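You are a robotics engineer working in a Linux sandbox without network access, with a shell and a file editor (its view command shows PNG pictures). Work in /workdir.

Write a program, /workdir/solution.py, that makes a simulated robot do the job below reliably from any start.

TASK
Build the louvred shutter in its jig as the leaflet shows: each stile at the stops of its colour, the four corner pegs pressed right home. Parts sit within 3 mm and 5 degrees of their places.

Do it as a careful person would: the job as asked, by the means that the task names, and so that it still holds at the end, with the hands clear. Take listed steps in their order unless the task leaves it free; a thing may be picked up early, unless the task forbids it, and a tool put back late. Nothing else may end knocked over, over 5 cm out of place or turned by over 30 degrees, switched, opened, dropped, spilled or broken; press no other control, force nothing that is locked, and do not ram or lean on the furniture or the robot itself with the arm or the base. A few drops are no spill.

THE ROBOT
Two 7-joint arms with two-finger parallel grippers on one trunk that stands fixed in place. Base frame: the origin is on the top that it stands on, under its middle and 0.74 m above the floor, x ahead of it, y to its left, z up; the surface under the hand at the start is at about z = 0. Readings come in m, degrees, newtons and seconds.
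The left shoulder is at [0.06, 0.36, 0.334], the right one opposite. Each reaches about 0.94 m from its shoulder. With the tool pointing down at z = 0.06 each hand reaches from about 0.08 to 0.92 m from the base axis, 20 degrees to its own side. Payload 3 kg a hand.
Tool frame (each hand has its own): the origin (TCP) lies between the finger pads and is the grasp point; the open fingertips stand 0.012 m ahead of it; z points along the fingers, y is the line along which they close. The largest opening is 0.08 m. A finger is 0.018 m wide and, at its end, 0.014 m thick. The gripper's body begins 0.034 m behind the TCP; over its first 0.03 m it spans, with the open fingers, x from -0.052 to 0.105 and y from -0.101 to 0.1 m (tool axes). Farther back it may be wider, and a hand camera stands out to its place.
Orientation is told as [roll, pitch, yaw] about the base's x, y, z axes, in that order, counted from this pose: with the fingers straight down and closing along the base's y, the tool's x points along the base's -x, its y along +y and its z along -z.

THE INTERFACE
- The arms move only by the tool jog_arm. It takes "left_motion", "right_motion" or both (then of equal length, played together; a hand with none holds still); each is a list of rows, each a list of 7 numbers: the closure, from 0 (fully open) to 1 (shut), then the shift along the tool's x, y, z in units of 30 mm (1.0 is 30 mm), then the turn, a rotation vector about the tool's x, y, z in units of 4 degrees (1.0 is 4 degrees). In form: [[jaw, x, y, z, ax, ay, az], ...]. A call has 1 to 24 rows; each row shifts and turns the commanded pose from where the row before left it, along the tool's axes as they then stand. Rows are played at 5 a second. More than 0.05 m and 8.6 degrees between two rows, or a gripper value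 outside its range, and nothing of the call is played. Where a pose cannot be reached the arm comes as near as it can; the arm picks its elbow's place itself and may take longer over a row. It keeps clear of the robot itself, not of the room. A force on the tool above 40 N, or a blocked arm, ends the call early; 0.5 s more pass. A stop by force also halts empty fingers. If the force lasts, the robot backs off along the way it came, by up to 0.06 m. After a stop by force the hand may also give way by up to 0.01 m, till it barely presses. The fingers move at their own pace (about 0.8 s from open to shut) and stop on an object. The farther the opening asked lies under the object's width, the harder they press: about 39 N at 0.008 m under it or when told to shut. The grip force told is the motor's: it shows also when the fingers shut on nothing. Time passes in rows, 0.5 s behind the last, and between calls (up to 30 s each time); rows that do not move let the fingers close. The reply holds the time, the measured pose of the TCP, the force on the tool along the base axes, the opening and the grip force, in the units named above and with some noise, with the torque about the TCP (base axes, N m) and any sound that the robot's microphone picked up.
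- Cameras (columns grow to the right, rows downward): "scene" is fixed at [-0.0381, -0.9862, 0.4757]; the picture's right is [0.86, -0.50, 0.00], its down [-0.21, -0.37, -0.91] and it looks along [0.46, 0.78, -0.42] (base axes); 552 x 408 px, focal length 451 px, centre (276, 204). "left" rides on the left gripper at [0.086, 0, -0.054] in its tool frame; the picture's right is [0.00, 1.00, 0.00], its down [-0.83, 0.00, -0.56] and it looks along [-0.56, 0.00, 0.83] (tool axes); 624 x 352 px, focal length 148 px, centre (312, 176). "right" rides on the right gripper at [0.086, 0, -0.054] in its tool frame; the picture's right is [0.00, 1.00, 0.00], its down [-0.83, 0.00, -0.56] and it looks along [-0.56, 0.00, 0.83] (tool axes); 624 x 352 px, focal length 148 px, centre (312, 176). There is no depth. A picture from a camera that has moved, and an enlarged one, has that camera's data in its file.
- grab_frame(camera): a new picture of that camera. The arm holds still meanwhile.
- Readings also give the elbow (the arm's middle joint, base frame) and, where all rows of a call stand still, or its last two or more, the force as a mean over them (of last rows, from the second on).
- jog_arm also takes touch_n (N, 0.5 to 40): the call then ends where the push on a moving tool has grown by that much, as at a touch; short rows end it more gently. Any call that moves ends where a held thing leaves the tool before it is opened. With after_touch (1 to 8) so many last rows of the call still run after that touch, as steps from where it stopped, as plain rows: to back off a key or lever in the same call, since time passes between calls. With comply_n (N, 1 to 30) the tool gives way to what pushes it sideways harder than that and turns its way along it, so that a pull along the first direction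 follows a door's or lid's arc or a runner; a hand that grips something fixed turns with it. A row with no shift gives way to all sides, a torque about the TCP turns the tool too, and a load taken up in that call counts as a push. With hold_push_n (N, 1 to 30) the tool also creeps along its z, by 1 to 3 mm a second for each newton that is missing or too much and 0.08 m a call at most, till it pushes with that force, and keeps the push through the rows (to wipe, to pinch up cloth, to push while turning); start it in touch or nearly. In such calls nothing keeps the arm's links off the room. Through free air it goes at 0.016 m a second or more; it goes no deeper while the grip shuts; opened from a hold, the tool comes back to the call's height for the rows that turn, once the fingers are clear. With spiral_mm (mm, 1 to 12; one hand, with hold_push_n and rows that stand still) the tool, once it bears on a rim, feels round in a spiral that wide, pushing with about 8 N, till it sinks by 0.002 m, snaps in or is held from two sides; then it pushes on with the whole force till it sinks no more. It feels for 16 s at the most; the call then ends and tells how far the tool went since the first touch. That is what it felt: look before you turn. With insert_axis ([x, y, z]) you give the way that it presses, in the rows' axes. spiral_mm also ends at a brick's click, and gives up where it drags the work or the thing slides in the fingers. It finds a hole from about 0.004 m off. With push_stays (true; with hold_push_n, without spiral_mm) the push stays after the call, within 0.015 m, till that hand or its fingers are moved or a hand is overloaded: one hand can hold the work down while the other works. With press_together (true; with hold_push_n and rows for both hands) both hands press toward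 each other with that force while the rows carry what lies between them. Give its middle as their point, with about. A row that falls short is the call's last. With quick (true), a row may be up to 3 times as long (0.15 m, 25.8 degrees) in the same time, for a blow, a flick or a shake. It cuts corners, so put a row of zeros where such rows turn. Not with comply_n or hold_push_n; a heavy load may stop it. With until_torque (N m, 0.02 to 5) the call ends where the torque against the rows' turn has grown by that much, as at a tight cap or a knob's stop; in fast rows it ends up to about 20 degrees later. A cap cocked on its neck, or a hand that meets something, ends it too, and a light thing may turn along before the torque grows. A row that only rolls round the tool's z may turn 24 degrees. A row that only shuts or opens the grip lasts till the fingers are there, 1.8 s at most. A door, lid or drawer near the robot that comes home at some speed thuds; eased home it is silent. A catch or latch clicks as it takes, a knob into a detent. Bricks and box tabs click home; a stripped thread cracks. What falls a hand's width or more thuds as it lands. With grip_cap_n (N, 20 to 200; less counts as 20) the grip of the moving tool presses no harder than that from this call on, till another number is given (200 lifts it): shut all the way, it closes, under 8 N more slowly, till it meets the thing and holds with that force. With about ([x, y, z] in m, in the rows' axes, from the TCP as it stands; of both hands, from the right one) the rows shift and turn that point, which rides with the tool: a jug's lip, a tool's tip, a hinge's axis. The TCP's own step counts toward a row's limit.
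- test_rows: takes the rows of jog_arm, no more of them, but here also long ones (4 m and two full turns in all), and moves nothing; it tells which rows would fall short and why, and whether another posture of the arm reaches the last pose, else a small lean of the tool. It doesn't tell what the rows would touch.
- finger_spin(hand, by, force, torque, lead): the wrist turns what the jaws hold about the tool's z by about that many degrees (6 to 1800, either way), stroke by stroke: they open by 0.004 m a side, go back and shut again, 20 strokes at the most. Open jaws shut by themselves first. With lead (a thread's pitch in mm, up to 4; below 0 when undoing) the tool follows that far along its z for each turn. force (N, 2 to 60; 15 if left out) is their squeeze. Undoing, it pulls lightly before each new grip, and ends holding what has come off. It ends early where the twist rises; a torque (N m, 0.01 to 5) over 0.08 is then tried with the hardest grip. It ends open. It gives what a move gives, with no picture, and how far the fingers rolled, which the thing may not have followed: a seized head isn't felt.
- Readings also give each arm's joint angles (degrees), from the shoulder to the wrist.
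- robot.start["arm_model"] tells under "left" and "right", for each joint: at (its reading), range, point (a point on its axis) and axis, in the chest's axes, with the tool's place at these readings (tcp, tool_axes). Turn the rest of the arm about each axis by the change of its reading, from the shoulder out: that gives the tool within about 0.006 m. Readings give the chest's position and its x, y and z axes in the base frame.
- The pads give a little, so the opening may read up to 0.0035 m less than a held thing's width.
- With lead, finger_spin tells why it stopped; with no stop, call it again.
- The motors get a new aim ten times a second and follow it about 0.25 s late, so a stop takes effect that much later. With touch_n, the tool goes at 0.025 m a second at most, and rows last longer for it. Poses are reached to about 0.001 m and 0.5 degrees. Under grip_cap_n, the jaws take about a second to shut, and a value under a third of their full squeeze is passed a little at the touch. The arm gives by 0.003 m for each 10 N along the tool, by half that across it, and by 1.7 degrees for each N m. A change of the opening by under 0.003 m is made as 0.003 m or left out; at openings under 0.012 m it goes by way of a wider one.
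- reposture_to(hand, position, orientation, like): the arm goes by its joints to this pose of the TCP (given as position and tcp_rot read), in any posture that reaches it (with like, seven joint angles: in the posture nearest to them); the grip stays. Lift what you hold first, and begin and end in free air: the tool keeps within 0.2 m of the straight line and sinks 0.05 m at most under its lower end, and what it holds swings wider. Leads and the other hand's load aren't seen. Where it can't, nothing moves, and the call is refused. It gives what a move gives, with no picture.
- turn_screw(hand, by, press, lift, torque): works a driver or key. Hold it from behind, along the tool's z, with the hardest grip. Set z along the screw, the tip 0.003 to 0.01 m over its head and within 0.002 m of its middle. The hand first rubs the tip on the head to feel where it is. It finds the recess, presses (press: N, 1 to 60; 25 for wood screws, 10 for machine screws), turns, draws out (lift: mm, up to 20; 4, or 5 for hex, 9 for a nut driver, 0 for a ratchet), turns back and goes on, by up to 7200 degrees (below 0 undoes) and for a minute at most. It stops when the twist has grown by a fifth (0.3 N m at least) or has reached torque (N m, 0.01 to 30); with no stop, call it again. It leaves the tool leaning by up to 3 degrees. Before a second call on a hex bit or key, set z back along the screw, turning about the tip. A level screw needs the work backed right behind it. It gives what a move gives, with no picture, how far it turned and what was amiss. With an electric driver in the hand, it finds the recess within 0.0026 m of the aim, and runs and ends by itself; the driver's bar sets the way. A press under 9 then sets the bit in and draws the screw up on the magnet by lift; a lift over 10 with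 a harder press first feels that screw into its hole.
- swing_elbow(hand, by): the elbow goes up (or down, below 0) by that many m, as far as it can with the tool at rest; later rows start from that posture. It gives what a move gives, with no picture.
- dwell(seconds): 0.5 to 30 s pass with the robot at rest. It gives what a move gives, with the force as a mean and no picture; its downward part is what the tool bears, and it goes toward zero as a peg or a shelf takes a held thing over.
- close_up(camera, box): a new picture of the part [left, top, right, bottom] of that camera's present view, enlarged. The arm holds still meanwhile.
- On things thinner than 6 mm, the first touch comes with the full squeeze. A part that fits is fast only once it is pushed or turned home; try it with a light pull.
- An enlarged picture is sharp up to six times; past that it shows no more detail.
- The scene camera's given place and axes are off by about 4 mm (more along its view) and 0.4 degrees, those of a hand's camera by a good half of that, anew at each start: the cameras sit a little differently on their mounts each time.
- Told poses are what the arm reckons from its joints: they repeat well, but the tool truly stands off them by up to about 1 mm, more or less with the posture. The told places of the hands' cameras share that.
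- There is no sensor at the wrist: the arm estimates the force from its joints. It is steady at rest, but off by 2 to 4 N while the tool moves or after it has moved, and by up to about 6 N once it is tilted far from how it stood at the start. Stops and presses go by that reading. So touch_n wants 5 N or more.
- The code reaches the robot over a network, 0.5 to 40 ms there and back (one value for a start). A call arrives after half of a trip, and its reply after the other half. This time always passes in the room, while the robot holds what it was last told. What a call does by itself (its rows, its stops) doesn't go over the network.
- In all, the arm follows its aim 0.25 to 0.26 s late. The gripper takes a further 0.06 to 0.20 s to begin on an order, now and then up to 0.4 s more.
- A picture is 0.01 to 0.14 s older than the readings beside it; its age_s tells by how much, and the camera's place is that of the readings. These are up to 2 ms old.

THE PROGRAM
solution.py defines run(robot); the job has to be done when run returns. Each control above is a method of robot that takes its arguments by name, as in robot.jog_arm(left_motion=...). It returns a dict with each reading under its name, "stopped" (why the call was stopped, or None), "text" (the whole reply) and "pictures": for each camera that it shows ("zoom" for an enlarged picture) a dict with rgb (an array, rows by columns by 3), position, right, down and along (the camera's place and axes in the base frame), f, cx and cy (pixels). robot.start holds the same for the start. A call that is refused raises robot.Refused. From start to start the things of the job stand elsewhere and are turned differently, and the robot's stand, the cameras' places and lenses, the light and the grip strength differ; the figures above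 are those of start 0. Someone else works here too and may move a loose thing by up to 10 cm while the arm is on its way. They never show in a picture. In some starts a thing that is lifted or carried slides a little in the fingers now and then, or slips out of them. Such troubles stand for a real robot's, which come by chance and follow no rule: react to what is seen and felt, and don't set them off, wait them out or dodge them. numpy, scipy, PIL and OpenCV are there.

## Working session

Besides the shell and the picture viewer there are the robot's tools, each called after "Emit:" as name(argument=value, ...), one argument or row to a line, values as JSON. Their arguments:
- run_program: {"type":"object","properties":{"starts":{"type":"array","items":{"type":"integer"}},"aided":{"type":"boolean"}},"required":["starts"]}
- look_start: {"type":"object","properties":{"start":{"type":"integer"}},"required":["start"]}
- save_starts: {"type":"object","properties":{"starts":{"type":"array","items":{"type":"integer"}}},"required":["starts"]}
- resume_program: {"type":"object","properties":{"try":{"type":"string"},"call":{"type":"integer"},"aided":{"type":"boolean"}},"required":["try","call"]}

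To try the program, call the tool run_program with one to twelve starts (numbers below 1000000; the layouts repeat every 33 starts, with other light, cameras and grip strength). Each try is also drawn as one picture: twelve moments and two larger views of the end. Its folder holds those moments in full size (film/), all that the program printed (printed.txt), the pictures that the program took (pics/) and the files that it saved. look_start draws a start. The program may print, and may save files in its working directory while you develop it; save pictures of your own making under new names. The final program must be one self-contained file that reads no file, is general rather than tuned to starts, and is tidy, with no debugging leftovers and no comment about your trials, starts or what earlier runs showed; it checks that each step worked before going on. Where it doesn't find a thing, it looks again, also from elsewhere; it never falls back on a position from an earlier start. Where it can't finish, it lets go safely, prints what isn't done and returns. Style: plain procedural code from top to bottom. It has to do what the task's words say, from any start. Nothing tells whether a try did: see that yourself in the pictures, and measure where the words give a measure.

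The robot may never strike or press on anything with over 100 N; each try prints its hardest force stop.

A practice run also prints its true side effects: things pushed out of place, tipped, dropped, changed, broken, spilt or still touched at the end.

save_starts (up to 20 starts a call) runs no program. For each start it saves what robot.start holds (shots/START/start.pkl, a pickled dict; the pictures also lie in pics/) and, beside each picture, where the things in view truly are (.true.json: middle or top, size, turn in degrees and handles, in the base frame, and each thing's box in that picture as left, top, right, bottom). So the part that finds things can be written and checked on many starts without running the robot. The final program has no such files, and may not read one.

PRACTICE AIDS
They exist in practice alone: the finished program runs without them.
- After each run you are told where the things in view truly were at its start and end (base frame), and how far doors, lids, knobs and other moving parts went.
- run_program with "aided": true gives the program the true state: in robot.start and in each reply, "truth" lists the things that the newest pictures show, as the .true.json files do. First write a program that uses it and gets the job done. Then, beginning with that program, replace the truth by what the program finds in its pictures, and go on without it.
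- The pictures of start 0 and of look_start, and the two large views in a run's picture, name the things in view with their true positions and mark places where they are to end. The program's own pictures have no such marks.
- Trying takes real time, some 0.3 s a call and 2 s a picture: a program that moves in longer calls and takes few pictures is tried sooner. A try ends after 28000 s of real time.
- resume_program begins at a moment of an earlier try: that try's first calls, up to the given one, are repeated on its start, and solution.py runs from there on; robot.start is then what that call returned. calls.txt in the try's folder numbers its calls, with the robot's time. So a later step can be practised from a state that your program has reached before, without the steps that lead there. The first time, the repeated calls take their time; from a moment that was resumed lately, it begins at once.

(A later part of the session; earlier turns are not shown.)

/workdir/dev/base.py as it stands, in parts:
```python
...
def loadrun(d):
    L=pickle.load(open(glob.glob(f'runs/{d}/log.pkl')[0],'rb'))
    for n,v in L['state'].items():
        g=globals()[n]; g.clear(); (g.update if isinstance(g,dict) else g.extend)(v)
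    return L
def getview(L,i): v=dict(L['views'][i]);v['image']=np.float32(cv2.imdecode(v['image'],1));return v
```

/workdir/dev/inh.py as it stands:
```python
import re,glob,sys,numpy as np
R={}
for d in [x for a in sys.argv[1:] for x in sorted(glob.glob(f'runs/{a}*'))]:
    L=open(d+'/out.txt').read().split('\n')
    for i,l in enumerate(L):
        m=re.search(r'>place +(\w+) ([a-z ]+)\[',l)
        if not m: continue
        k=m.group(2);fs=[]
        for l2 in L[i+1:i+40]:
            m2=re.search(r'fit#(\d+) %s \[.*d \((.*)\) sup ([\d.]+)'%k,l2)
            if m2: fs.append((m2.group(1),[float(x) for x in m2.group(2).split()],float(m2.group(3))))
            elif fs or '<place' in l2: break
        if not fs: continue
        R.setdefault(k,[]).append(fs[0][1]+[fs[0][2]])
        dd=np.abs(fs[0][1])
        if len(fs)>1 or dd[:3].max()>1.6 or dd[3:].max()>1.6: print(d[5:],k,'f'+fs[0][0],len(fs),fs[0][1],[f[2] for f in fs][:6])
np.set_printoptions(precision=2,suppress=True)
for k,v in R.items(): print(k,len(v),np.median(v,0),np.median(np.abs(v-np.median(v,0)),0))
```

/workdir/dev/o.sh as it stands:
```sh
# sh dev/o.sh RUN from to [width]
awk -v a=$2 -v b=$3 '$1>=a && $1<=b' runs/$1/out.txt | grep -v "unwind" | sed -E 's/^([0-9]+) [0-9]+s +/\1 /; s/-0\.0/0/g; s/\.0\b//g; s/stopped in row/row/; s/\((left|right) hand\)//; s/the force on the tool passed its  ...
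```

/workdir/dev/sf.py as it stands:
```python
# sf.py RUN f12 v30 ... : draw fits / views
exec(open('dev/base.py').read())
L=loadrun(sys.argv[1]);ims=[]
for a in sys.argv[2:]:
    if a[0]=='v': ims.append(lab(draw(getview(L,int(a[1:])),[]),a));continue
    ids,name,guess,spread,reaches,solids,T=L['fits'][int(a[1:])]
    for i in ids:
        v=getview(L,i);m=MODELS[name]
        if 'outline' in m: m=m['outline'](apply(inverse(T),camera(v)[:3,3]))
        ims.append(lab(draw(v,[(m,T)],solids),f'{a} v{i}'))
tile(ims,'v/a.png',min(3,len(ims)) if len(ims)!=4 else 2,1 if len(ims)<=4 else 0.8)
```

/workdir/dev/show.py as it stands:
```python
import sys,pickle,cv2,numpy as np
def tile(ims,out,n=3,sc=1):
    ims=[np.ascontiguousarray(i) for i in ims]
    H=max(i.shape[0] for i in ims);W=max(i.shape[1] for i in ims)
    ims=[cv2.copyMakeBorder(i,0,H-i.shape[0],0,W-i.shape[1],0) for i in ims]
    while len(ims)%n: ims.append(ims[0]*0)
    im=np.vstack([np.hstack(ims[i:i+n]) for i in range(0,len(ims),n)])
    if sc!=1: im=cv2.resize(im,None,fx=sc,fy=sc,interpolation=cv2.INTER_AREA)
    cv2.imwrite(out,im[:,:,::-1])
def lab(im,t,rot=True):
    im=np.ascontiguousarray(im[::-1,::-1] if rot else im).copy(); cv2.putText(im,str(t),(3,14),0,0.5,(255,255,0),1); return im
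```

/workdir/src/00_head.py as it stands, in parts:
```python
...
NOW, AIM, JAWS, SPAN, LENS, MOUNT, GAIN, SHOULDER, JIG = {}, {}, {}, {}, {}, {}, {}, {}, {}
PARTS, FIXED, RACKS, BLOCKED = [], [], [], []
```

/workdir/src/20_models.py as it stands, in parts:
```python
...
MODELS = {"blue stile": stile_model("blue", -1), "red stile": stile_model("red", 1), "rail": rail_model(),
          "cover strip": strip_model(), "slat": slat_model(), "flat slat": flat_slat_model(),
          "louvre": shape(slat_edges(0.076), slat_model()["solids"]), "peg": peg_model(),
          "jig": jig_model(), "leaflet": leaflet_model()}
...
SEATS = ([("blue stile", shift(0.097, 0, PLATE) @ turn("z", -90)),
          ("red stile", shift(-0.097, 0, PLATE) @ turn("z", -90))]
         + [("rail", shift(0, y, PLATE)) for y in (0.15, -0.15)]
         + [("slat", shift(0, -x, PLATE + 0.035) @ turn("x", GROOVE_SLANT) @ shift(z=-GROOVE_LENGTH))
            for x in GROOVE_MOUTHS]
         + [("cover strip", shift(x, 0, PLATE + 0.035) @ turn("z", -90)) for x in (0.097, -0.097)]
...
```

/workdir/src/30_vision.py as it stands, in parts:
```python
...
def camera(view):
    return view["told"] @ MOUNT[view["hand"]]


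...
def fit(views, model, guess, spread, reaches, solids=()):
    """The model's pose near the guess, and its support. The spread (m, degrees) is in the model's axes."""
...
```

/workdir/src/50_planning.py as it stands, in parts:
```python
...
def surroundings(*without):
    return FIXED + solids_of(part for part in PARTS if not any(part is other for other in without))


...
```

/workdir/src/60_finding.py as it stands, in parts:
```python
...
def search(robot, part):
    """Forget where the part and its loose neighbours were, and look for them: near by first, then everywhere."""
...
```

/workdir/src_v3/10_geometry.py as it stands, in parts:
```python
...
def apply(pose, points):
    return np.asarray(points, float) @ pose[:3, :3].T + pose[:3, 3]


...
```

Emit:
run_program(
  starts=[17,7,8,9,10,11,26,31],
)

```text
start 17: the program ran to its end; ended at 1038 s after 601 calls; force stops 0; side effects: none; picture: runs/020_start17/film.png
truly, at the start (base frame, m): front shutter stile middle [0.349, 0.361, 0.018], turned -179.0 degrees; cover strip middle [0.315, 0.435, 0.005], turned 1.0 degrees; shutter rail middle [0.424, -0.287, 0.023], turned -3.0 degrees; back shutter stile middle [0.37, 0.268, 0.018], turned 1.0 degrees; cover strip middle [0.465, 0.574, 0.005], turned -19.0 degrees; shutter rail middle [0.617, -0.308, 0.023], turned 105.0 degrees; louvre slat middle [0.29, -0.213, 0.023], turned -90.0 degrees; louvre slat middle [0.29, -0.247, 0.023], turned -90.0 degrees; louvre slat middle [0.29, -0.281, 0.023], turned -90.0 degrees; louvre slat middle [0.29, -0.315, 0.023], turned -90.0 degrees; louvre slat middle [0.29, -0.349, 0.023], turned -90.0 degrees; louvre slat middle [0.29, -0.383, 0.023], turned -90.0 degrees; louvre slat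 middle [0.29, -0.417, 0.023], turned -90.0 degrees; corner peg middle [0.267, -0.485, 0.034], turned -90.0 degrees; corner peg middle [0.309, -0.485, 0.034], turned -90.0 degrees; corner peg middle [0.351, -0.485, 0.034], turned -90.0 degrees
truly, at the end (base frame, m): front shutter stile middle [0.238, 0.03, 0.03], turned -90.0 degrees; cover strip middle [0.432, 0.03, 0.052], turned -90.0 degrees; shutter rail middle [0.335, 0.18, 0.035], turned 90.0 degrees; back shutter stile middle [0.432, 0.03, 0.03], turned -90.0 degrees; cover strip middle [0.239, 0.03, 0.052], turned -90.0 degrees; shutter rail middle [0.335, -0.12, 0.035], turned 90.0 degrees; louvre slat middle [0.334, 0.132, 0.032], turned -90.0 degrees; louvre slat middle [0.334, 0.1, 0.032], turned -90.0 degrees; louvre slat middle [0.335, 0.068, 0.032], turned -90.0 degrees; louvre slat middle [0.335, 0.036, 0.032], turned -90.0 degrees; louvre slat middle [0.335, 0.004, 0.032], turned -90.0 degrees; louvre slat middle [0.334, -0.028, 0.032], turned -90.0 degrees; louvre slat middle [0.335, -0.06, 0.032], turned -90.0 degrees; corner peg middle [0.238, -0.12, 0.045], turned -2.0 degrees; corner peg middle [0.432, 0.18, 0.045], turned 0.0 degrees; corner peg middle [0.432, -0.12, 0.045], turned -31.0 degrees
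The shutter is built.

start 7: the program ran to its end; ended at 940 s after 555 calls; force stops 0; side effects: none; picture: runs/020_start7/film.png
truly, at the start (base frame, m): front shutter stile middle [0.437, 0.349, 0.018], turned 0.0 degrees; cover strip middle [0.351, 0.412, 0.005], turned 0.0 degrees; shutter rail middle [0.454, -0.34, 0.023], turned 3.0 degrees; back shutter stile middle [0.334, 0.264, 0.018], turned 2.0 degrees; cover strip middle [0.284, 0.5, 0.005], turned 1.0 degrees; shutter rail middle [0.595, -0.334, 0.023], turned -29.0 degrees; louvre slat middle [0.29, -0.213, 0.023], turned -90.0 degrees; louvre slat middle [0.29, -0.247, 0.023], turned -90.0 degrees; louvre slat middle [0.29, -0.281, 0.023], turned -90.0 degrees; louvre slat middle [0.29, -0.315, 0.023], turned -90.0 degrees; louvre slat middle [0.29, -0.349, 0.023], turned -90.0 degrees; louvre slat middle [0.29, -0.383, 0.023], turned -90.0 degrees; louvre slat middle [0.29, -0.417, 0.023], turned -90.0 degrees; corner peg middle [0.267, -0.485, 0.034], turned -90.0 degrees; corner peg middle [0.309, -0.485, 0.034], turned -90.0 degrees; corner peg middle [0.351, -0.485, 0.034], turned -90.0 degrees
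truly, at the end (base frame, m): front shutter stile middle [0.238, 0.03, 0.03], turned -90.0 degrees; cover strip middle [0.432, 0.03, 0.052], turned -90.0 degrees; shutter rail middle [0.335, 0.18, 0.035], turned 90.0 degrees; back shutter stile middle [0.432, 0.03, 0.03], turned -90.0 degrees; cover strip middle [0.239, 0.03, 0.052], turned -90.0 degrees; shutter rail middle [0.335, -0.12, 0.035], turned -90.0 degrees; louvre slat middle [0.335, 0.132, 0.032], turned -90.0 degrees; louvre slat middle [0.335, 0.1, 0.032], turned -90.0 degrees; louvre slat middle [0.336, 0.068, 0.032], turned -90.0 degrees; louvre slat middle [0.335, 0.036, 0.032], turned -90.0 degrees; louvre slat middle [0.335, 0.004, 0.032], turned -90.0 degrees; louvre slat middle [0.334, -0.028, 0.032], turned -90.0 degrees; louvre slat middle [0.334, -0.06, 0.032], turned -90.0 degrees; corner peg middle [0.239, -0.12, 0.045], turned -1.0 degrees; corner peg middle [0.432, 0.18, 0.045], turned 0.0 degrees; corner peg middle [0.432, -0.12, 0.044], turned -33.0 degrees
The shutter is built.

start 8: the program ran to its end; ended at 1271 s after 747 calls; force stops 1, the hardest at 60 N; side effects: none; picture: runs/020_start8/film.png
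truly, at the start (base frame, m): front shutter stile middle [0.316, 0.348, 0.018], turned -1.0 degrees; cover strip middle [0.415, 0.411, 0.005], turned 0.0 degrees; shutter rail middle [0.453, -0.309, 0.023], turned -5.0 degrees; back shutter stile middle [0.324, 0.259, 0.018], turned 4.0 degrees; cover strip middle [0.387, 0.495, 0.005], turned 172.0 degrees; shutter rail middle [0.569, -0.295, 0.023], turned -157.0 degrees; louvre slat middle [0.29, -0.213, 0.023], turned -90.0 degrees; louvre slat middle [0.29, -0.247, 0.023], turned -90.0 degrees; louvre slat middle [0.29, -0.281, 0.023], turned -90.0 degrees; louvre slat middle [0.29, -0.315, 0.023], turned -90.0 degrees; louvre slat middle [0.29, -0.349, 0.023], turned -90.0 degrees; louvre slat middle [0.29, -0.383, 0.023], turned -90.0 degrees; louvre slat middle [0.29, -0.417, 0.023], turned -90.0 degrees; corner peg middle [0.267, -0.485, 0.034], turned -90.0 degrees; corner peg middle [0.309, -0.485, 0.034], turned -90.0 degrees; corner peg middle [0.351, -0.485, 0.034], turned -90.0 degrees
truly, at the end (base frame, m): front shutter stile middle [0.238, 0.03, 0.03], turned -90.0 degrees; cover strip middle [0.432, 0.03, 0.052], turned -90.0 degrees; shutter rail middle [0.335, 0.18, 0.035], turned 90.0 degrees; back shutter stile middle [0.432, 0.03, 0.03], turned -90.0 degrees; cover strip middle [0.238, 0.03, 0.052], turned 90.0 degrees; shutter rail middle [0.335, -0.12, 0.035], turned 90.0 degrees; louvre slat middle [0.334, 0.132, 0.032], turned 90.0 degrees; louvre slat middle [0.334, 0.1, 0.032], turned -90.0 degrees; louvre slat middle [0.334, 0.068, 0.032], turned -90.0 degrees; louvre slat middle [0.335, 0.036, 0.032], turned -90.0 degrees; louvre slat middle [0.334, 0.004, 0.032], turned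 -90.0 degrees; louvre slat middle [0.334, -0.028, 0.032], turned -90.0 degrees; louvre slat middle [0.335, -0.06, 0.032], turned -90.0 degrees; corner peg middle [0.238, -0.12, 0.045], turned 2.0 degrees; corner peg middle [0.432, 0.18, 0.045], turned -1.0 degrees; corner peg middle [0.432, -0.12, 0.045], turned -29.0 degrees
The shutter is built.

start 9: the program ran to its end; ended at 2072 s after 1161 calls; force stops 0; side effects: none; picture: runs/020_start9/film.png
truly, at the start (base frame, m): front shutter stile middle [0.395, 0.354, 0.018], turned -2.0 degrees; cover strip middle [0.37, 0.415, 0.005], turned 0.0 degrees; shutter rail middle [0.42, -0.301, 0.023], turned -4.0 degrees; back shutter stile middle [0.332, 0.275, 0.018], turned -4.0 degrees; cover strip middle [0.346, 0.508, 0.005], turned 9.0 degrees; shutter rail middle [0.612, -0.286, 0.023], turned -24.0 degrees; louvre slat middle [0.29, -0.213, 0.023], turned -90.0 degrees; louvre slat middle [0.29, -0.247, 0.023], turned -90.0 degrees; louvre slat middle [0.29, -0.281, 0.023], turned -90.0 degrees; louvre slat middle [0.29, -0.315, 0.023], turned -90.0 degrees; louvre slat middle [0.29, -0.349, 0.023], turned -90.0 degrees; louvre slat middle [0.29, -0.383, 0.023], turned -90.0 degrees; louvre slat middle [0.29, -0.417, 0.023], turned -90.0 degrees; corner peg middle [0.267, -0.485, 0.034], turned -90.0 degrees; corner peg middle [0.309, -0.485, 0.034], turned -90.0 degrees; corner peg middle [0.351, -0.485, 0.034], turned -90.0 degrees
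truly, at the end (base frame, m): front shutter stile middle [0.238, 0.03, 0.03], turned -90.0 degrees; cover strip middle [0.37, 0.415, 0.005], turned 0.0 degrees; shutter rail middle [0.335, 0.18, 0.035], turned 90.0 degrees; back shutter stile middle [0.432, 0.03, 0.03], turned -90.0 degrees; cover strip middle [0.346, 0.508, 0.005], turned 9.0 degrees; shutter rail middle [0.335, -0.119, 0.035], turned -90.0 degrees; louvre slat middle [0.335, 0.132, 0.032], turned -90.0 degrees; louvre slat middle [0.335, 0.1, 0.032], turned -90.0 degrees; louvre slat middle [0.336, 0.068, 0.032], turned 90.0 degrees; louvre slat middle [0.335, 0.036, 0.032], turned -90.0 degrees; louvre slat middle [0.335, 0.004, 0.032], turned -90.0 degrees; louvre slat middle [0.353, -0.155, 0.043], turned -90.0 degrees; louvre slat middle [0.335, -0.028, 0.032], turned -90.0 degrees; corner peg middle [0.267, -0.485, 0.034], turned -90.0 degrees; corner peg middle [0.309, -0.485, 0.034], turned -90.0 degrees; corner peg middle [0.351, -0.485, 0.034], turned -90.0 degrees
Not done: a slat couldn't be brought into its seat. Still to go in: slat, cover strip, cover strip, peg, peg, peg, peg

start 10: the program ran to its end; ended at 994 s after 575 calls; force stops 1, the hardest at 41 N; side effects: none; picture: runs/020_start10/film.png
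truly, at the start (base frame, m): front shutter stile middle [0.342, 0.354, 0.018], turned 1.0 degrees; cover strip middle [0.397, 0.413, 0.005], turned -1.0 degrees; shutter rail middle [0.487, -0.282, 0.023], turned 0.0 degrees; back shutter stile middle [0.47, 0.279, 0.018], turned 0.0 degrees; shutter rail middle [0.391, -0.581, 0.023], turned 105.0 degrees; louvre slat middle [0.29, -0.213, 0.023], turned -90.0 degrees; louvre slat middle [0.29, -0.247, 0.023], turned -90.0 degrees; louvre slat middle [0.29, -0.281, 0.023], turned -90.0 degrees; louvre slat middle [0.29, -0.315, 0.023], turned -90.0 degrees; louvre slat middle [0.29, -0.349, 0.023], turned -90.0 degrees; louvre slat middle [0.29, -0.383, 0.023], turned -90.0 degrees; louvre slat middle [0.29, -0.417, 0.023], turned -90.0 degrees; corner peg middle [0.267, -0.485, 0.034], turned -90.0 degrees; corner peg middle [0.309, -0.485, 0.034], turned -90.0 degrees; corner peg middle [0.351, -0.485, 0.034], turned -90.0 degrees; corner peg middle [0.393, -0.485, 0.034], turned -90.0 degrees
truly, at the end (base frame, m): front shutter stile middle [0.238, 0.03, 0.03], turned -90.0 degrees; cover strip middle [0.432, 0.03, 0.052], turned -90.0 degrees; shutter rail middle [0.335, 0.18, 0.035], turned 90.0 degrees; back shutter stile middle [0.432, 0.03, 0.03], turned -90.0 degrees; cover strip middle [0.239, 0.03, 0.052], turned -90.0 degrees; shutter rail middle [0.335, -0.12, 0.035], turned 90.0 degrees; louvre slat middle [0.335, 0.132, 0.032], turned 90.0 degrees; louvre slat middle [0.335, 0.1, 0.032], turned -90.0 degrees; louvre slat middle [0.334, 0.068, 0.032], turned -90.0 degrees; louvre slat middle [0.335, 0.036, 0.032], turned -90.0 degrees; louvre slat middle [0.334, 0.004, 0.032], turned -90.0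 degrees; louvre slat middle [0.335, -0.028, 0.032], turned -90.0 degrees; louvre slat middle [0.335, -0.06, 0.032], turned -90.0 degrees; corner peg middle [0.239, -0.12, 0.045], turned 1.0 degrees; corner peg middle [0.433, 0.181, 0.045], turned -1.0 degrees; corner peg middle [0.432, -0.12, 0.045], turned -29.0 degrees
The shutter is built.

start 11: the program ran to its end; ended at 979 s after 568 calls; force stops 0; side effects: none; picture: runs/020_start11/film.png
truly, at the start (base frame, m): front shutter stile middle [0.363, 0.376, 0.018], turned 0.0 degrees; cover strip middle [0.483, 0.436, 0.005], turned -2.0 degrees; shutter rail middle [0.435, -0.33, 0.023], turned 1.0 degrees; back shutter stile middle [0.402, 0.291, 0.018], turned 9.0 degrees; cover strip middle [0.402, 0.577, 0.005], turned 173.0 degrees; shutter rail middle [0.6, -0.309, 0.023], turned -68.0 degrees; louvre slat middle [0.29, -0.213, 0.023], turned -90.0 degrees; louvre slat middle [0.29, -0.247, 0.023], turned -90.0 degrees; louvre slat middle [0.29, -0.281, 0.023], turned -90.0 degrees; louvre slat middle [0.29, -0.315, 0.023], turned -90.0 degrees; louvre slat middle [0.29, -0.349, 0.023], turned -90.0 degrees; louvre slat middle [0.29, -0.383, 0.023], turned -90.0 degrees; louvre slat middle [0.29, -0.417, 0.023], turned -90.0 degrees; corner peg middle [0.267, -0.485, 0.034], turned -90.0 degrees; corner peg middle [0.309, -0.485, 0.034], turned -90.0 degrees; corner peg middle [0.351, -0.485, 0.034], turned -90.0 degrees
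truly, at the end (base frame, m): front shutter stile middle [0.238, 0.03, 0.03], turned -90.0 degrees; cover strip middle [0.432, 0.03, 0.052], turned -90.0 degrees; shutter rail middle [0.335, 0.18, 0.035], turned 90.0 degrees; back shutter stile middle [0.432, 0.03, 0.03], turned -90.0 degrees; cover strip middle [0.239, 0.03, 0.052], turned 90.0 degrees; shutter rail middle [0.335, -0.12, 0.035], turned -90.0 degrees; louvre slat middle [0.335, 0.132, 0.032], turned 90.0 degrees; louvre slat middle [0.335, 0.1, 0.032], turned -90.0 degrees; louvre slat middle [0.335, 0.068, 0.032], turned -90.0 degrees; louvre slat middle [0.335, 0.036, 0.032], turned -90.0 degrees; louvre slat middle [0.335, 0.004, 0.032], turned -90.0 degrees; louvre slat middle [0.334, -0.028, 0.032], turned -90.0 degrees; louvre slat middle [0.334, -0.06, 0.032], turned -90.0 degrees; corner peg middle [0.238, -0.12, 0.045], turned 1.0 degrees; corner peg middle [0.238, 0.18, 0.045], turned 0.0 degrees; corner peg middle [0.432, 0.18, 0.045], turned 0.0 degrees
The shutter is built.

start 26: the program ran to its end; ended at 1204 s after 657 calls; force stops 1, the hardest at 40 N; side effects: none; picture: runs/020_start26/film.png
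truly, at the start (base frame, m): front shutter stile middle [0.305, 0.346, 0.018], turned 5.0 degrees; cover strip middle [0.382, 0.424, 0.005], turned -1.0 degrees; shutter rail middle [0.425, -0.288, 0.023], turned 4.0 degrees; back shutter stile middle [0.34, 0.261, 0.018], turned 1.0 degrees; cover strip middle [0.295, 0.506, 0.005], turned -9.0 degrees; shutter rail middle [0.585, -0.398, 0.023], turned 118.0 degrees; louvre slat middle [0.29, -0.213, 0.023], turned -90.0 degrees; louvre slat middle [0.29, -0.247, 0.023], turned -90.0 degrees; louvre slat middle [0.29, -0.281, 0.023], turned -90.0 degrees; louvre slat middle [0.29, -0.315, 0.023], turned -90.0 degrees; louvre slat middle [0.29, -0.349, 0.023], turned -90.0 degrees; louvre slat middle [0.29, -0.383, 0.023], turned -90.0 degrees; louvre slat middle [0.29, -0.417, 0.023], turned -90.0 degrees; corner peg middle [0.267, -0.485, 0.034], turned -90.0 degrees; corner peg middle [0.309, -0.485, 0.034], turned -90.0 degrees; corner peg middle [0.351, -0.485, 0.034], turned -90.0 degrees
truly, at the end (base frame, m): front shutter stile middle [0.238, 0.03, 0.03], turned -90.0 degrees; cover strip middle [0.432, 0.03, 0.052], turned -90.0 degrees; shutter rail middle [0.335, 0.18, 0.035], turned 90.0 degrees; back shutter stile middle [0.432, 0.03, 0.03], turned -90.0 degrees; cover strip middle [0.239, 0.03, 0.052], turned -90.0 degrees; shutter rail middle [0.335, -0.12, 0.035], turned 90.0 degrees; louvre slat middle [0.335, 0.132, 0.032], turned -90.0 degrees; louvre slat middle [0.335, 0.1, 0.032], turned -90.0 degrees; louvre slat middle [0.335, 0.068, 0.032], turned -90.0 degrees; louvre slat middle [0.335, 0.036, 0.032], turned -90.0 degrees; louvre slat middle [0.336, 0.004, 0.032], turned -90.0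 degrees; louvre slat middle [0.334, -0.028, 0.032], turned -90.0 degrees; louvre slat middle [0.336, -0.06, 0.032], turned -90.0 degrees; corner peg middle [0.239, -0.12, 0.045], turned 0.0 degrees; corner peg middle [0.432, 0.181, 0.045], turned 1.0 degrees; corner peg middle [0.432, -0.12, 0.045], turned -30.0 degrees
The shutter is built.

start 31: the program ran to its end; ended at 1174 s after 701 calls; force stops 2, the hardest at 45 N; side effects: none; picture: runs/020_start31/film.png
truly, at the start (base frame, m): front shutter stile middle [0.408, 0.339, 0.018], turned 0.0 degrees; cover strip middle [0.371, 0.413, 0.005], turned -1.0 degrees; shutter rail middle [0.421, -0.319, 0.023], turned 4.0 degrees; back shutter stile middle [0.403, 0.275, 0.018], turned 3.0 degrees; cover strip middle [0.381, 0.515, 0.005], turned 7.0 degrees; shutter rail middle [0.646, -0.442, 0.023], turned 24.0 degrees; louvre slat middle [0.29, -0.213, 0.023], turned -90.0 degrees; louvre slat middle [0.29, -0.247, 0.023], turned -90.0 degrees; louvre slat middle [0.29, -0.281, 0.023], turned -90.0 degrees; louvre slat middle [0.29, -0.315, 0.023], turned -90.0 degrees; louvre slat middle [0.29, -0.349, 0.023], turned -90.0 degrees; louvre slat middle [0.29, -0.383, 0.023], turned -90.0 degrees; louvre slat middle [0.29, -0.417, 0.023], turned -90.0 degrees; corner peg middle [0.267, -0.485, 0.034], turned -90.0 degrees; corner peg middle [0.309, -0.485, 0.034], turned -90.0 degrees; corner peg middle [0.351, -0.485, 0.034], turned -90.0 degrees
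truly, at the end (base frame, m): front shutter stile middle [0.238, 0.03, 0.03], turned -90.0 degrees; cover strip middle [0.432, 0.03, 0.052], turned -90.0 degrees; shutter rail middle [0.335, 0.18, 0.035], turned 90.0 degrees; back shutter stile middle [0.432, 0.03, 0.03], turned -90.0 degrees; cover strip middle [0.238, 0.03, 0.052], turned -90.0 degrees; shutter rail middle [0.335, -0.12, 0.035], turned 90.0 degrees; louvre slat middle [0.335, 0.132, 0.032], turned 90.0 degrees; louvre slat middle [0.335, 0.1, 0.032], turned -90.0 degrees; louvre slat middle [0.335, 0.068, 0.032], turned -90.0 degrees; louvre slat middle [0.335, 0.036, 0.032], turned -90.0 degrees; louvre slat middle [0.334, 0.004, 0.032], turned -90.0 degrees; louvre slat middle [0.335, -0.028, 0.032], turned -90.0 degrees; louvre slat middle [0.335, -0.06, 0.032], turned -90.0 degrees; corner peg middle [0.238, -0.12, 0.044], turned 2.0 degrees; corner peg middle [0.432, 0.18, 0.045], turned 0.0 degrees; corner peg middle [0.432, -0.12, 0.044], turned -28.0 degrees
The shutter is built.
```

```bash
cd /workdir && python3 dev/sum2.py 020; grep -h "passed its limit" runs/020*/out.txt | cut -c1-100; python3 dev/inh.py 020 | grep -v peg | head -12
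```

```text
== runs/020_start10
  [13]@454 p 40N@486 OK
== runs/020_start11
  [0]@105 p heel_inX@126 OK
== runs/020_start17
  [3]@169 DROP@180 pickX@180 f41(617 -308 0 -0 0 15|0.89) f42(616 -308 -0 0 -0 15|0.92) p OK
== runs/020_start26
  [0]@84 p heel_inX@102 heel_inX@124 heel_inX@146 placeX@160 TF@160:no free way  TF@164:the arm fell short  f48(431 67 38 -0 9 -90|0.94) f49(431 66 38 0 9 -90|0.94) p OK
  [13]@539 TF@540:the arm fell short  p 40N@569 OK
== runs/020_start31
  [3]@158 p 40N@232 40N@258 placeX@277 f42(645 -441 0 -0 -0 113|0.90) f43(645 -442 0 -0 -0 113|0.89) p OK
  [11]@492 pickX@506 p OK
== runs/020_start7
== runs/020_start8
  [0]@81 p heel_inX@101 heel_inX@123 heel_inX@145 placeX@159 f59(259 256 0 -0 0 3|0.87) f60(259 256 0 0 0 3|0.85) p OK
  [3]@329 p 40N@393 OK
== runs/020_start9
  [3]@161 p placeX@258 f45(615 -284 0 -0 -0 69|0.85) f46(615 -284 -0 -0 -0 69|0.87) p placeX@391 f51(616 -284 -0 -0 -0 69|0.87) f52(616 -284 -0 -0 -0 69|0.91) p placeX@526 f57(617 -284 0 -0 -0 68|0.87) f58(617 -284 -0 -0 -0 68|0.91) p placeX@655 f63(618 -284 0 -0 -0 68|0.86) f64(618 -284 -0 -0 -0 68|0.91) p OK
  [6]@774 p sitsX@805 f102(348 31 38 90 11 178|1.00) f103(350 30 39 89 11 178|0.56) p p OK
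  [9]@907 p DROP@918 placeX@918 f130(|0.00) p OK
  [10]@998 f155(|0.00) f155(|0.00) f155(|0.00) f155(|0.00) f155(|0.00) f155(|0.00) f155(262 512 15 85 -6 6|0.42) f156(267 480 17 78 0 -172|0.20) f157(431 435 11 -16 0 -0|0.35) f158(432 435 11 -19 -0 -0|0.17) f159(260 526 37 79 4 7|0.47) f160(262 524 28 72 4 6|0.20) f161(470 453 45 90 8 0|0.31) f162(473 451 46 93 8 -1|0.18) f163(308 398 41 64 -7 0|0.41) f164(310 395 11 19 1 -0|0.30) f165(|0.00) FAILED
486 817s    play r 4 [432.6 179.9 75.2 0.0 0.0 55.2] err (0.6 1.7 11.9 0.3 -0.3 -0.1) F [-1.3, -0.5,
569 1026s    play r 4 [430.0 180.5 77.7 0.0 0.0 55.3] err (1.4 1.7 9.6 0.3 -0.3 -0.0) F [-0.8, 0.8, 
232 377s    play r 2 [337.3 -120.6 69.7 -0.2 -9.1 -0.3] err (-0.8 -0.3 0.2 -0.2 -0.0 0.1) F [0.3, -0
258 410s    play r 13 [333.4 -120.4 53.1 -0.3 -17.7 -0.3] err (-1.2 0.0 20.6 0.4 0.1 0.1) F [0.4, -0
393 662s    play r 12 [334.0 -120.2 118.7 -0.3 -2.7 -0.1] err (-0.5 0.9 -54.8 0.1 0.4 0.2) F [-2.2, 
020_start10 slat f63 1 [0.6, -0.3, 1.8, -0.1, -0.0, 0.2] [0.94]
020_start26 red stile f54 1 [-0.5, -6.4, 0.3, -10.6, -0.0, 0.1] [0.93]
020_start8 blue stile f32 5 [-0.1, -5.7, -0.4, -11.6, 0.1, 0.3] [0.67, 0.36, 0.19, 0.36, 0.02]
020_start8 blue stile f62 1 [-0.1, -2.3, -2.0, -5.2, -0.0, 0.2] [0.92]
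020_start8 red stile f65 5 [-1.2, 3.9, -6.3, -0.8, -0.2, 0.1] [0.42, 0.64, 0.26, 0.64, 0.14]
020_start9 rail f35 5 [0.0, -0.1, -0.4, 0.1, -0.0, 0.3] [0.68, 0.11, 0.05, 0.08, 0.05]
020_start9 slat f84 4 [0.7, 0.1, 0.5, -0.0, 0.4, 0.6] [0.5, 0.17, 0.5, 0.83]
blue stile 10 [-0.1   0.05  0.   -0.1   0.    0.    0.82] [0.1  0.25 0.2  0.   0.05 0.   0.06]
red stile 8 [-0.45  0.    0.1  -0.1   0.    0.05  0.86] [0.1  0.25 0.15 0.1  0.05 0.05 0.05]
rail 21 [-0.1   0.   -0.2   0.    0.2   0.    0.87] [0.1  0.1  0.2  0.   0.1  0.1  0.09]
slat 56 [ 0.1  -0.1   0.5   0.    0.8   0.3   0.92] [0.3  0.2  0.25 0.   0.4  0.2  0.03]
cover strip 14 [-0.2   0.   -0.3   0.1   0.    0.    0.98] [0.1  0.   0.15 0.05 0.   0.1  0.01]
```

```bash
cd /workdir && sh dev/o.sh 020_start9 130 200 140 | grep -v "choose\|settled\|play . [46] " | head -42
```

```text
132 play l 9 [236.5 30.1 83.1 0.3 0.4 -90.2] err (-0.8 0.4 0.3 -0.1 -0.1 0.1) F [1.9, 0.4, -0.1] o 42.8   
132 <place True
132 >sits  left red stile[238.1 30.8 11.8 0 0.1 -90.3] [-97 0 12 0 0 -90]
133 play l 17 [276.9 31.3 136.9 0 34 0] err (-0.4 0.2 0.6 -0.1 -0.3 0) F [2.8, 0.4, 0.2] o 79.8   q[ 50   7  -3 141  29  59  26]
135 fit#33 red stile [134, 135] [237.4 30.7 11.9 0.1 0 -90.3] d (-0.4 0 0.1 -0.2 -0.1 0) sup 0.93
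135 <sits True
135 <install True
135 >install  2
135 >pick  right rail[420.1 -299.7 -0.1 -0.1 0 86.6] [0 0 40 0 0 0]
136 play l 19 [420 520 320 0 15 0] err (0.1 0.1 0.3 0.2 0.1 -0.2) F [2.7, 0.3, 0.5] o 79.8   q[ 17 -22 -36 137 -17  77  -9]
137 play r 16 [420.1 -299.7 74.9 0 0 86.6] err (-0.6 -0.5 -0.9 -0.1 0 0.1) F [-0.7, -0.7, 0.9] o 52   q[ 14   6  -4 162   2  12 -78]
139 fit#34 rail [138, 139] [420.4 -300.4 -0.5 -0.1 -0.1 86.7] d (0.3 -0.6 -0.3 0.1 0 0) sup 0.99
140 play r 7 [420.4 -300.4 60.5 0 0 86.7] err (-0.5 -0.8 -0.5 -0.1 0 0) F [-0.5, 0.3, 0.7] o 52 {'touch_n': 12}  
144 play r 9 [420.4 -300.4 39.5 0 0 86.7] err (-0.3 0.8 0.2 -0.1 0 0) F [0.1, 1.3, 0.7] o 52 {'touch_n': 12}  
146 play r 11 [420.4 -300.4 90 0 0 86.7] err (-0.2 0.3 0.1 -0.1 0 -0.1) F [0.3, 0.6, -2.2] o 40   
146 <pick True
146 >place  right rail[420.1 -301 49.8 0 0 86.6] [0 150 12 0 0 0] [0 0 0 0 0 180]
148 play r 31 [333.4 180.2 128.3 -0.1 0.2 -179.7] err (0.2 0.1 0.4 0 0.1 -0.1) F [0.3, -1.1, -2.5] o 40   q[  43   28   21  115  -15   40 -1
150 fit#35 rail [149, 150] [334.6 180.3 88 -0.2 0 -179.6] d (0 -0.1 -0.4 0.1 0 0.3) sup 0.68
150 fit#36 rail [149, 150] [343.6 180.3 88 -0.2 -0.1 -179.5] d (1.5 -0.1 -0.4 0.1 0.1 0.3) sup 0.11
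150 fit#37 rail [149, 150] [325.4 180.2 88.1 -0.2 0 -179.6] d (-1.6 -0.2 -0.4 0.1 0 0.3) sup 0.05
150 fit#38 rail [149, 150] [351.3 180.4 88.1 -0.1 -0.1 -179.6] d (1.7 -0.1 -0.4 0 0.1 0.3) sup 0.08
150 fit#39 rail [149, 150] [320 180.2 88.1 -0.2 0 -179.6] d (0.5 -0.2 -0.3 0.1 0 0.3) sup 0.05
151 play r 8 [333.5 180.8 93.7 0 0.1 -180] err (0.1 0.4 0.7 0.1 0 0.2) F [0.3, 0.8, -2.2] o 40   
155 play r 18 [333.5 180.8 51.7 0 0.1 -180] err (0.1 -0.3 0.1 -0.2 0 0.1) F [0.1, -0.4, -2.5] o 40 {'touch_n': 8}  
157 play r 9 [333.4 180.8 91.7 0 0.1 -180] err (-0.1 -0.3 0 -0.2 0 0.1) F [-0.1, -0.3, -0.8] o 46.9   
157 <place True
157 >sits  right rail[334.5 180.4 12 0.1 -0.1 0.3] [0 150 12 0 0 0]
159 play r 29 [374 180.7 141.4 0 34 0] err (0 0.3 0.3 -0.2 0.2 -0.1) F [-0.9, -1.1, -2] o 80   q[57 39 -6 90 31 77 38]
161 fit#40 rail [160, 161] [334.5 180.8 11.6 0.1 -0.1 0.3] d (0 0.2 -0.4 0 0 0) sup 0.98
161 <sits True
161 <install True
161 >install  3
161 >pick  right rail[611.5 -285 -0.2 0 0 66.3] [0 0 40 0 0 0]
162 play r 19 [611.5 -285 74.8 0 0 66.3] err (-0.3 0 -0.6 -0.2 0.2 0) F [-0.6, 0.9, -0.5] o 52   q[ 20  27 -12 125  11  29 -66]
164 fit#41 rail [163, 164] [611.9 -285.4 -0.4 -0.1 -0.1 66.3] d (0.4 -0.5 -0.2 0.1 -0.1 0) sup 0.85
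165 play r 7 [611.9 -285.5 60.6 0 0 66.3] err (-0.5 -0.3 -0.2 -0.2 0.2 0) F [-0.4, 0.3, 1.3] o 52 {'touch_n': 12}  
169 play r 9 [611.9 -285.5 39.6 0 0 66.3] err (0 0.5 0.4 0.3 -0.3 0) F [-0.4, 0.4, 1.2] o 52 {'touch_n': 12}  
171 play r 11 [611.9 -285.5 90 0 0 66.3] err (0 0.2 -0.1 -0.2 -0.4 -0.1) F [-0.1, -1.1, -3.3] o 39.8   
171 <pick True
171 >place  right rail[611.9 -285.7 49.4 0 0.1 66.3] [0 -150 12 0 0 0] [0 0 0 0 0 0]
172 play r 24 [336.1 -119.6 128.1 -0.3 -0.2 0.1] err (-0.8 -0.6 -1 -0.1 -0.2 0.2) F [-0.5, -0.5, -1.7] o 39.8   q[ 44  -5  -4 163  -2  23  4
```

```bash
cd /workdir && f(){ sh dev/o.sh $1 $2 $3 150 | grep "fit#\|touch_n': 8\|LIMIT\|play . 6 " | sed -E "s/ o [0-9.]+//; s/\{'touch_n': 8\}//; s/play . //" | head -$4; }; f 020_start9 173 215 19; echo; f 020_start8 340 396 40 | grep -v "^[0-9]* 6 "; grep "stile.*fit#\|fit#.*stile" runs/020_start9/out.txt | sed -n '5p;8p' | cut -c1-130;
```

```text
174 fit#42 rail [173, 174] [335.1 -120.3 86.4 0 -0.4 0.4] d (-0.1 0 -0.2 0 -0.1 0) sup 0.82
180 18 [336.4 -119.8 51.4 -0.3 -0.1 0.1] err (-0.8 -0.4 28 -0.1 -0.5 -0.1) F [-0.9, 1.1, -2.1]  row 8 : TOUCH 
181 6 [338.3 -119.9 77.9 -0.3 -0.1 0.1] err (-3.7 -0.2 0.2 -0.2 0 -0.1) F [-13.1, 1, 1.6]   
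183 6 [334.6 -117.9 77.9 -0.3 -0.1 0.1] err (-0.2 -1 -0.1 -0.3 0.1 -0.1) F [-3.1, -2.4, -0.9]   
186 13 [334.6 -119.7 51.4 -0.3 -0.1 0.1] err (0.1 0 22.4 -0.2 -0.1 -0.2) F [-2.1, 0.4, -0.3]  row 5 : TOUCH 
187 6 [336.6 -119.7 72.3 -0.3 -0.1 0.1] err (-2.7 -0.1 -0.2 0 0.1 0.1) F [-10.1, 0.7, 2.9]   
189 6 [333.8 -117.7 72.3 -0.3 -0.1 0.1] err (-0.2 -1.6 -0.8 0.1 0.2 0) F [-0.4, -2.5, -0.9]   
192 11 [333.8 -119.6 51.4 -0.3 -0.1 0.1] err (-0.3 -0.1 17.6 0.2 0 0.3) F [0, -1, -0.7]  row 4 : TOUCH 
193 6 [335.8 -119.6 67.5 -0.3 -0.1 0.1] err (-2.4 -0.1 1.5 0.1 0.4 0.2) F [-10.8, -1.1, 3.8]   
195 6 [333.1 -117.7 67.5 -0.3 -0.1 0.1] err (0.3 -1.6 1.5 0 0.5 0.2) F [1.5, -5, 2.7]   
198 10 [333.1 -119.6 51.4 -0.3 -0.1 0.1] err (0.5 -0.4 17.3 0.2 0.5 0) F [-2.5, -0.9, 3.5]  row 3 : TOUCH 
199 6 [335.1 -119.6 67.2 -0.3 -0.1 0.1] err (-1.5 -0.1 1.6 -0.2 0.1 0) F [-6.4, -0.8, 3.6]   
201 6 [333.6 -117.6 67.2 -0.3 -0.1 0.1] err (-0.2 -1.3 1.6 -0.3 -0.1 0.1) F [0.9, -5.4, 4]   
204 10 [333.6 -119.5 51.4 -0.3 -0.1 0.1] err (-0.1 -0.5 17.5 -0.3 -0.1 -0.1) F [1.3, 0.1, -3.1]  row 3 : TOUCH 
207 fit#43 rail [206, 207] [341.3 -118.9 77.5 -0.3 -8.3 0.4] d (5.3 0.3 0 0 -8.1 0.2) sup 0.96
212 18 [336.8 -120.1 51.6 -0.3 8 0] err (-1.2 0.3 25.7 0.1 -0.6 0.1) F [-1.1, -0.6, -1.1]  row 8 : TOUCH 
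213 6 [338.8 -120.2 75.8 -0.3 8 0] err (-3.3 -0.1 1 0.3 0.1 0) F [-13.7, 1.5, 3.4]   
215 6 [335.4 -118.2 75.8 -0.3 8 0] err (0.1 -1.4 0.9 0 0.1 -0.4) F [-3.6, -2.9, 2.9]   

344 fit#77 rail [343, 344] [335.3 -120.1 87.4 0 0.1 0.1] d (0.3 0 0 0 0.2 0) sup 0.93
347 18 [334.6 -120 51.7 -0.2 -0.2 -0.2] err (1.2 -0.2 21.6 0.3 -0.5 0) F [3, -1.9, -5.3]  row 11 : TOUCH 
353 11 [336 -119.8 51.7 -0.2 -0.2 -0.2] err (-0.2 0.1 21.1 -0.1 -0.2 0) F [3.7, -3.1, -5]  row 3 : TOUCH 
359 11 [335.7 -119.8 51.7 -0.2 -0.2 -0.2] err (0.1 -0.1 21.2 -0.2 0.2 -0.1) F [4.4, 1.3, -4.7]  row 4 : TOUCH 
362 fit#78 rail [361, 362] [332.3 -120.3 77.9 -0.2 3 -0.3] d (-1.2 0.1 0 0 2.5 0) sup 0.99
368 18 [334 -120.1 51.7 -0.3 -2.7 -0.1] err (-0.2 0.1 23.5 0.2 -0.6 0.2) F [-1.3, -2.2, -4.3]  row 10 : TOUCH 
374 12 [333.6 -119.8 51.7 -0.3 -2.7 -0.1] err (0.7 0 7.6 0.1 0.6 -0.2) F [2, -0.7, -4.2]  row 8 : TOUCH 
380 7 [334 -120 51.7 -0.3 -2.7 -0.1] err (0.2 -0.5 6.7 -0.1 -0.1 0.1) F [2.1, 0.7, -3.5]  row 3 : TOUCH 
393 12 [334 -120.2 118.7 -0.3 -2.7 -0.1] err (-0.5 0.9 -54.8 0.1 0.4 0.2) F [-2.2, -3.8, 5.1]  row 4 : LIMIT at 60 N 
395 fit#79 rail [394, 395] [336.4 -119.5 21.3 0.1 -3 -0.1] d (2.4 -0.3 -1.9 0 -3.4 -0.2) sup 0.93
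109 180s    fit#30 blue stile [108, 109] [432.0 29.8 11.9 -0.1 -0.0 -90.3] d (-0.4 0.1 -0.0 -0.1 0.1 -0.0) sup 0.96
135 226s    fit#33 red stile [134, 135] [237.4 30.7 11.9 0.1 -0.0 -90.3] d (-0.4 -0.0 0.1 -0.2 -0.1 0.0) sup 0.93
```

```bash
cd /workdir && ls runs/020_start9/film; grep -n "fit#4[2-4] " runs/020_start9/out.txt | cut -c1-120; python3 dev/sf.py 020_start9 f42 f43
```

```text
00_0s.png
01_63s.png
02_121s.png
03_193s.png
04_306s.png
05_480s.png
06_733s.png
07_912s.png
08_1125s.png
09_1388s.png
10_1706s.png
11_2072s.png
195:174 299s    fit#42 rail [173, 174] [335.1 -120.3 86.4 -0.0 -0.4 0.4] d (-0.1 -0.0 -0.2 -0.0 -0.1 0.0) sup 0.82
212:207 341s    fit#43 rail [206, 207] [341.3 -118.9 77.5 -0.3 -8.3 0.4] d (5.3 0.3 0.0 -0.0 -8.1 0.2) sup 0.96
226:233 374s    fit#44 rail [232, 233] [341.6 -119.7 77.8 -0.3 -8.3 0.3] d (5.5 -0.2 -0.0 -0.1 -8.1 0.0) sup 1.00
```

View /workdir/v/a.png

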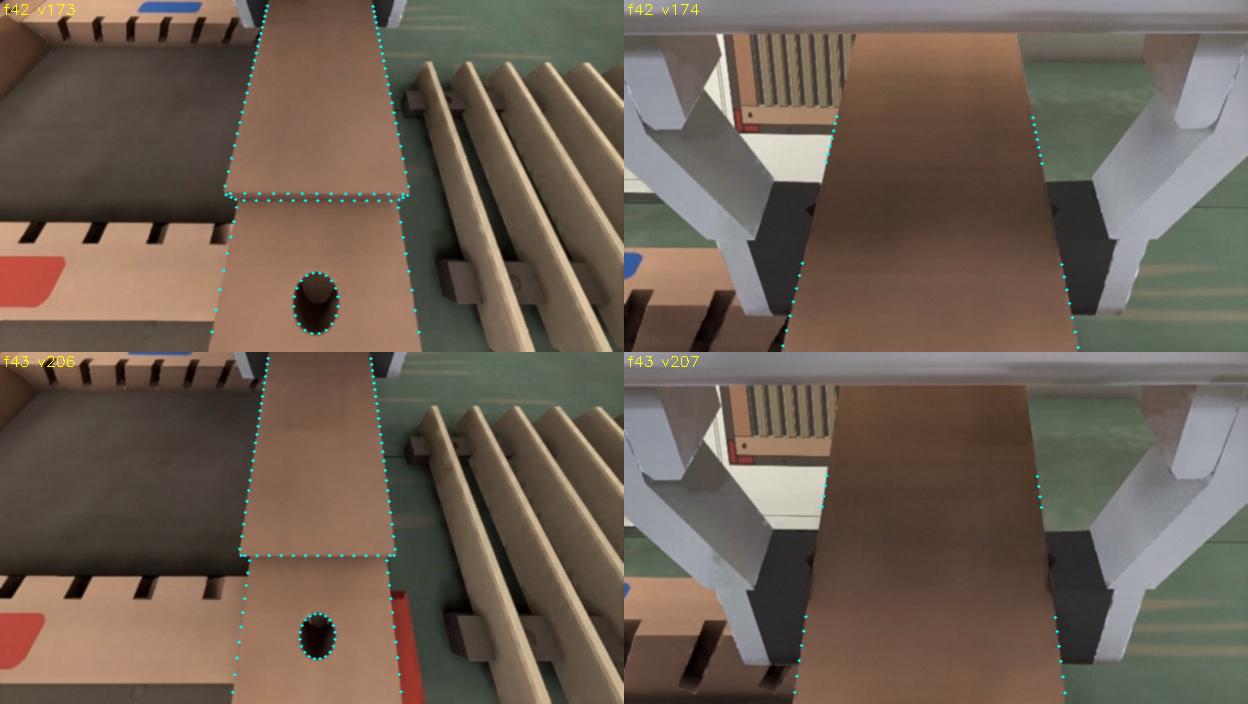

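```bash
cd /workdir && cat > dev/t2.py <<'E'
exec(open('dev/base.py').read())
import re
for d in sorted(glob.glob('runs/020*'))+sorted(glob.glob('runs/019*'))[:3]:
    L=loadrun(d[5:]);T=open(d+'/out.txt').read().split('\n');seen=set()
    for i,l in enumerate(T):
        m=re.search(r'>place +(\w+) rail\[.*?\] \[\S+ (\S+)',l)
        if not m or m.group(2) in seen: continue
        seen.add(m.group(2));hand=m.group(1);y=float(m.group(2))/1000
        n=int(next(re.search(r'fit#(\d+)',x) for x in T[i:] if 'fit#' in x).group(1))
        j=next(k for k in range(i,len(T)) if '<place' in T[k])
        lows=[re.search(r'\[(\S+) .*err \((\S+) (\S+) (\S+)',x).groups() for x in T[i:j] if "'touch_n': 8" in x]
        V=[getview(L,k) for k in L['fits'][n][0]];PARTS[:]=V[0]['parts'];out=[]
        for host in PARTS:
            if 'stile' in host['kind']:
                nom=JIG[hand]@SEATS[host['seat']][1]
                p,b=fit(V,MODELS[host['kind']],nom,(0.002,0.002,0.0005,0.1,0.05,0.1),(0.003,0.0015,0.001,0.0005),surroundings(host))
                out.append((abs(camera(V[0])[0,3]-nom[0,3]),((apply(p,(-y,0,.035))-apply(nom,(-y,0,.035)))*1000).round(1),round(b,2)))
        out.sort(key=lambda o:o[0])
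        print(d[5:],y,'near',*out[0][1:],'far',*out[1][1:],'err',lows[0][1:],'moved',[round(float(x[0])-float(lows[0][0]),1) for x in lows[1:3]])
E
python3 dev/t2.py | sed "s/'//g"
```

```text
020_start10 0.15 near [ 0.1 -0.3 -0.1] 1.0 far [-0.6 -0.8  0.1] 0.91 err (-0.2, -0.8, 0.7) moved []
020_start10 -0.15 near [-0.1 -0.4  0. ] 0.94 far [ 1.   0.5 -0.1] 0.94 err (1.5, -0.1, 21.5) moved [1.4, 1.4]
020_start11 0.15 near [-0.4 -0.5  0.2] 0.98 far [-1.  -0.3 -0.1] 0.85 err (-0.3, -0.2, 0.7) moved []
020_start11 -0.15 near [-0.2 -0.4  0.2] 0.93 far [ 0.7 -0.3 -0.2] 0.89 err (-0.2, 0.3, 25.6) moved [0.4]
020_start17 0.15 near [ 0.5  0.3 -0. ] 1.0 far [-0.  -0.4 -0.2] 0.93 err (0.2, -0.5, 0.8) moved []
020_start17 -0.15 near [ 0.1 -0.7 -0.1] 0.84 far [0.2 0.1 0. ] 1.0 err (0.6, 0.1, 25.3) moved [0.7, 1.2]
020_start26 0.15 near [ 1.5  0.7 -0.1] 0.99 far [1.2 0.5 0.3] 0.87 err (0.5, 0.3, 0.5) moved []
020_start26 -0.15 near [-1.  -0.5 -0.1] 0.91 far [-0.1 -0.4 -0.5] 0.89 err (0.2, 0.1, 29.6) moved [-1.5, -1.6]
020_start31 0.15 near [-0.2 -0.2  0.1] 0.99 far [-1.  -0.3  0.2] 0.93 err (0.2, -0.1, 0.4) moved []
020_start31 -0.15 near [ 0.4  0.1 -0.1] 0.93 far [ 1.1  0.1 -0.2] 0.87 err (0.7, -0.3, 27.2) moved [1.4, 2.8]
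020_start7 0.15 near [0.2 0.2 0.1] 1.0 far [-0.6 -0.3 -0. ] 0.91 err (-0.5, 0.3, 25.3) moved [-1.4, -1.6]
020_start7 -0.15 near [-0.4 -0.3  0.1] 0.95 far [ 0.4 -0.2  0.1] 0.93 err (0.1, -0.1, 0.6) moved []
020_start8 0.15 near [-0.8 -0.7 -0.1] 0.99 far [-0.6  0.4 -0.1] 0.92 err (0.1, 0.3, 33.8) moved [-0.3, 0.4]
020_start8 -0.15 near [-0.1 -0.5  0.1] 0.96 far [ 0.3 -0.5  0. ] 0.91 err (1.2, -0.2, 21.6) moved [1.4, 1.1]
020_start9 0.15 near [ 1.1 -0.4 -0.3] 1.0 far [ 0.6  0.4 -0.4] 0.92 err (0.1, -0.3, 0.1) moved []
020_start9 -0.15 near [-1.1  0.1 -0.2] 0.96 far [-0.3 -0.5 -0.4] 0.91 err (-0.8, -0.4, 28.0) moved [-1.8, -2.6]
019_start17 0.15 near [ 0.5 -0.  -0. ] 1.0 far [-0.  -0.1 -0.2] 0.84 err (-0.2, -0.9, 0.7) moved []
019_start17 -0.15 near [0. 0. 0.] 0.0 far [ 1.4 -0.2  0. ] 0.8 err (0.9, 0.4, 0.6) moved []
019_start19 0.15 near [ 0.   0.3 -0.2] 0.99 far [ 0.3 -0.3 -0.3] 0.83 err (-0.3, -0.4, 1.0) moved []
019_start19 -0.15 near [ 0.2 -0.4  0. ] 0.81 far [0.3 0.6 0.1] 0.0 err (0.5, 0.7, 25.9) moved [0.7]
019_start22 0.15 near [ 0.  -0.7 -0.3] 1.0 far [-0.8  0.4 -0.1] 0.92 err (-0.1, -0.7, 24.8) moved [-0.1]
019_start22 -0.15 near [ 0.2 -0.4 -0.2] 0.98 far [ 1.  -0.2 -0.1] 0.78 err (0.3, -0.2, 0.5) moved []
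```

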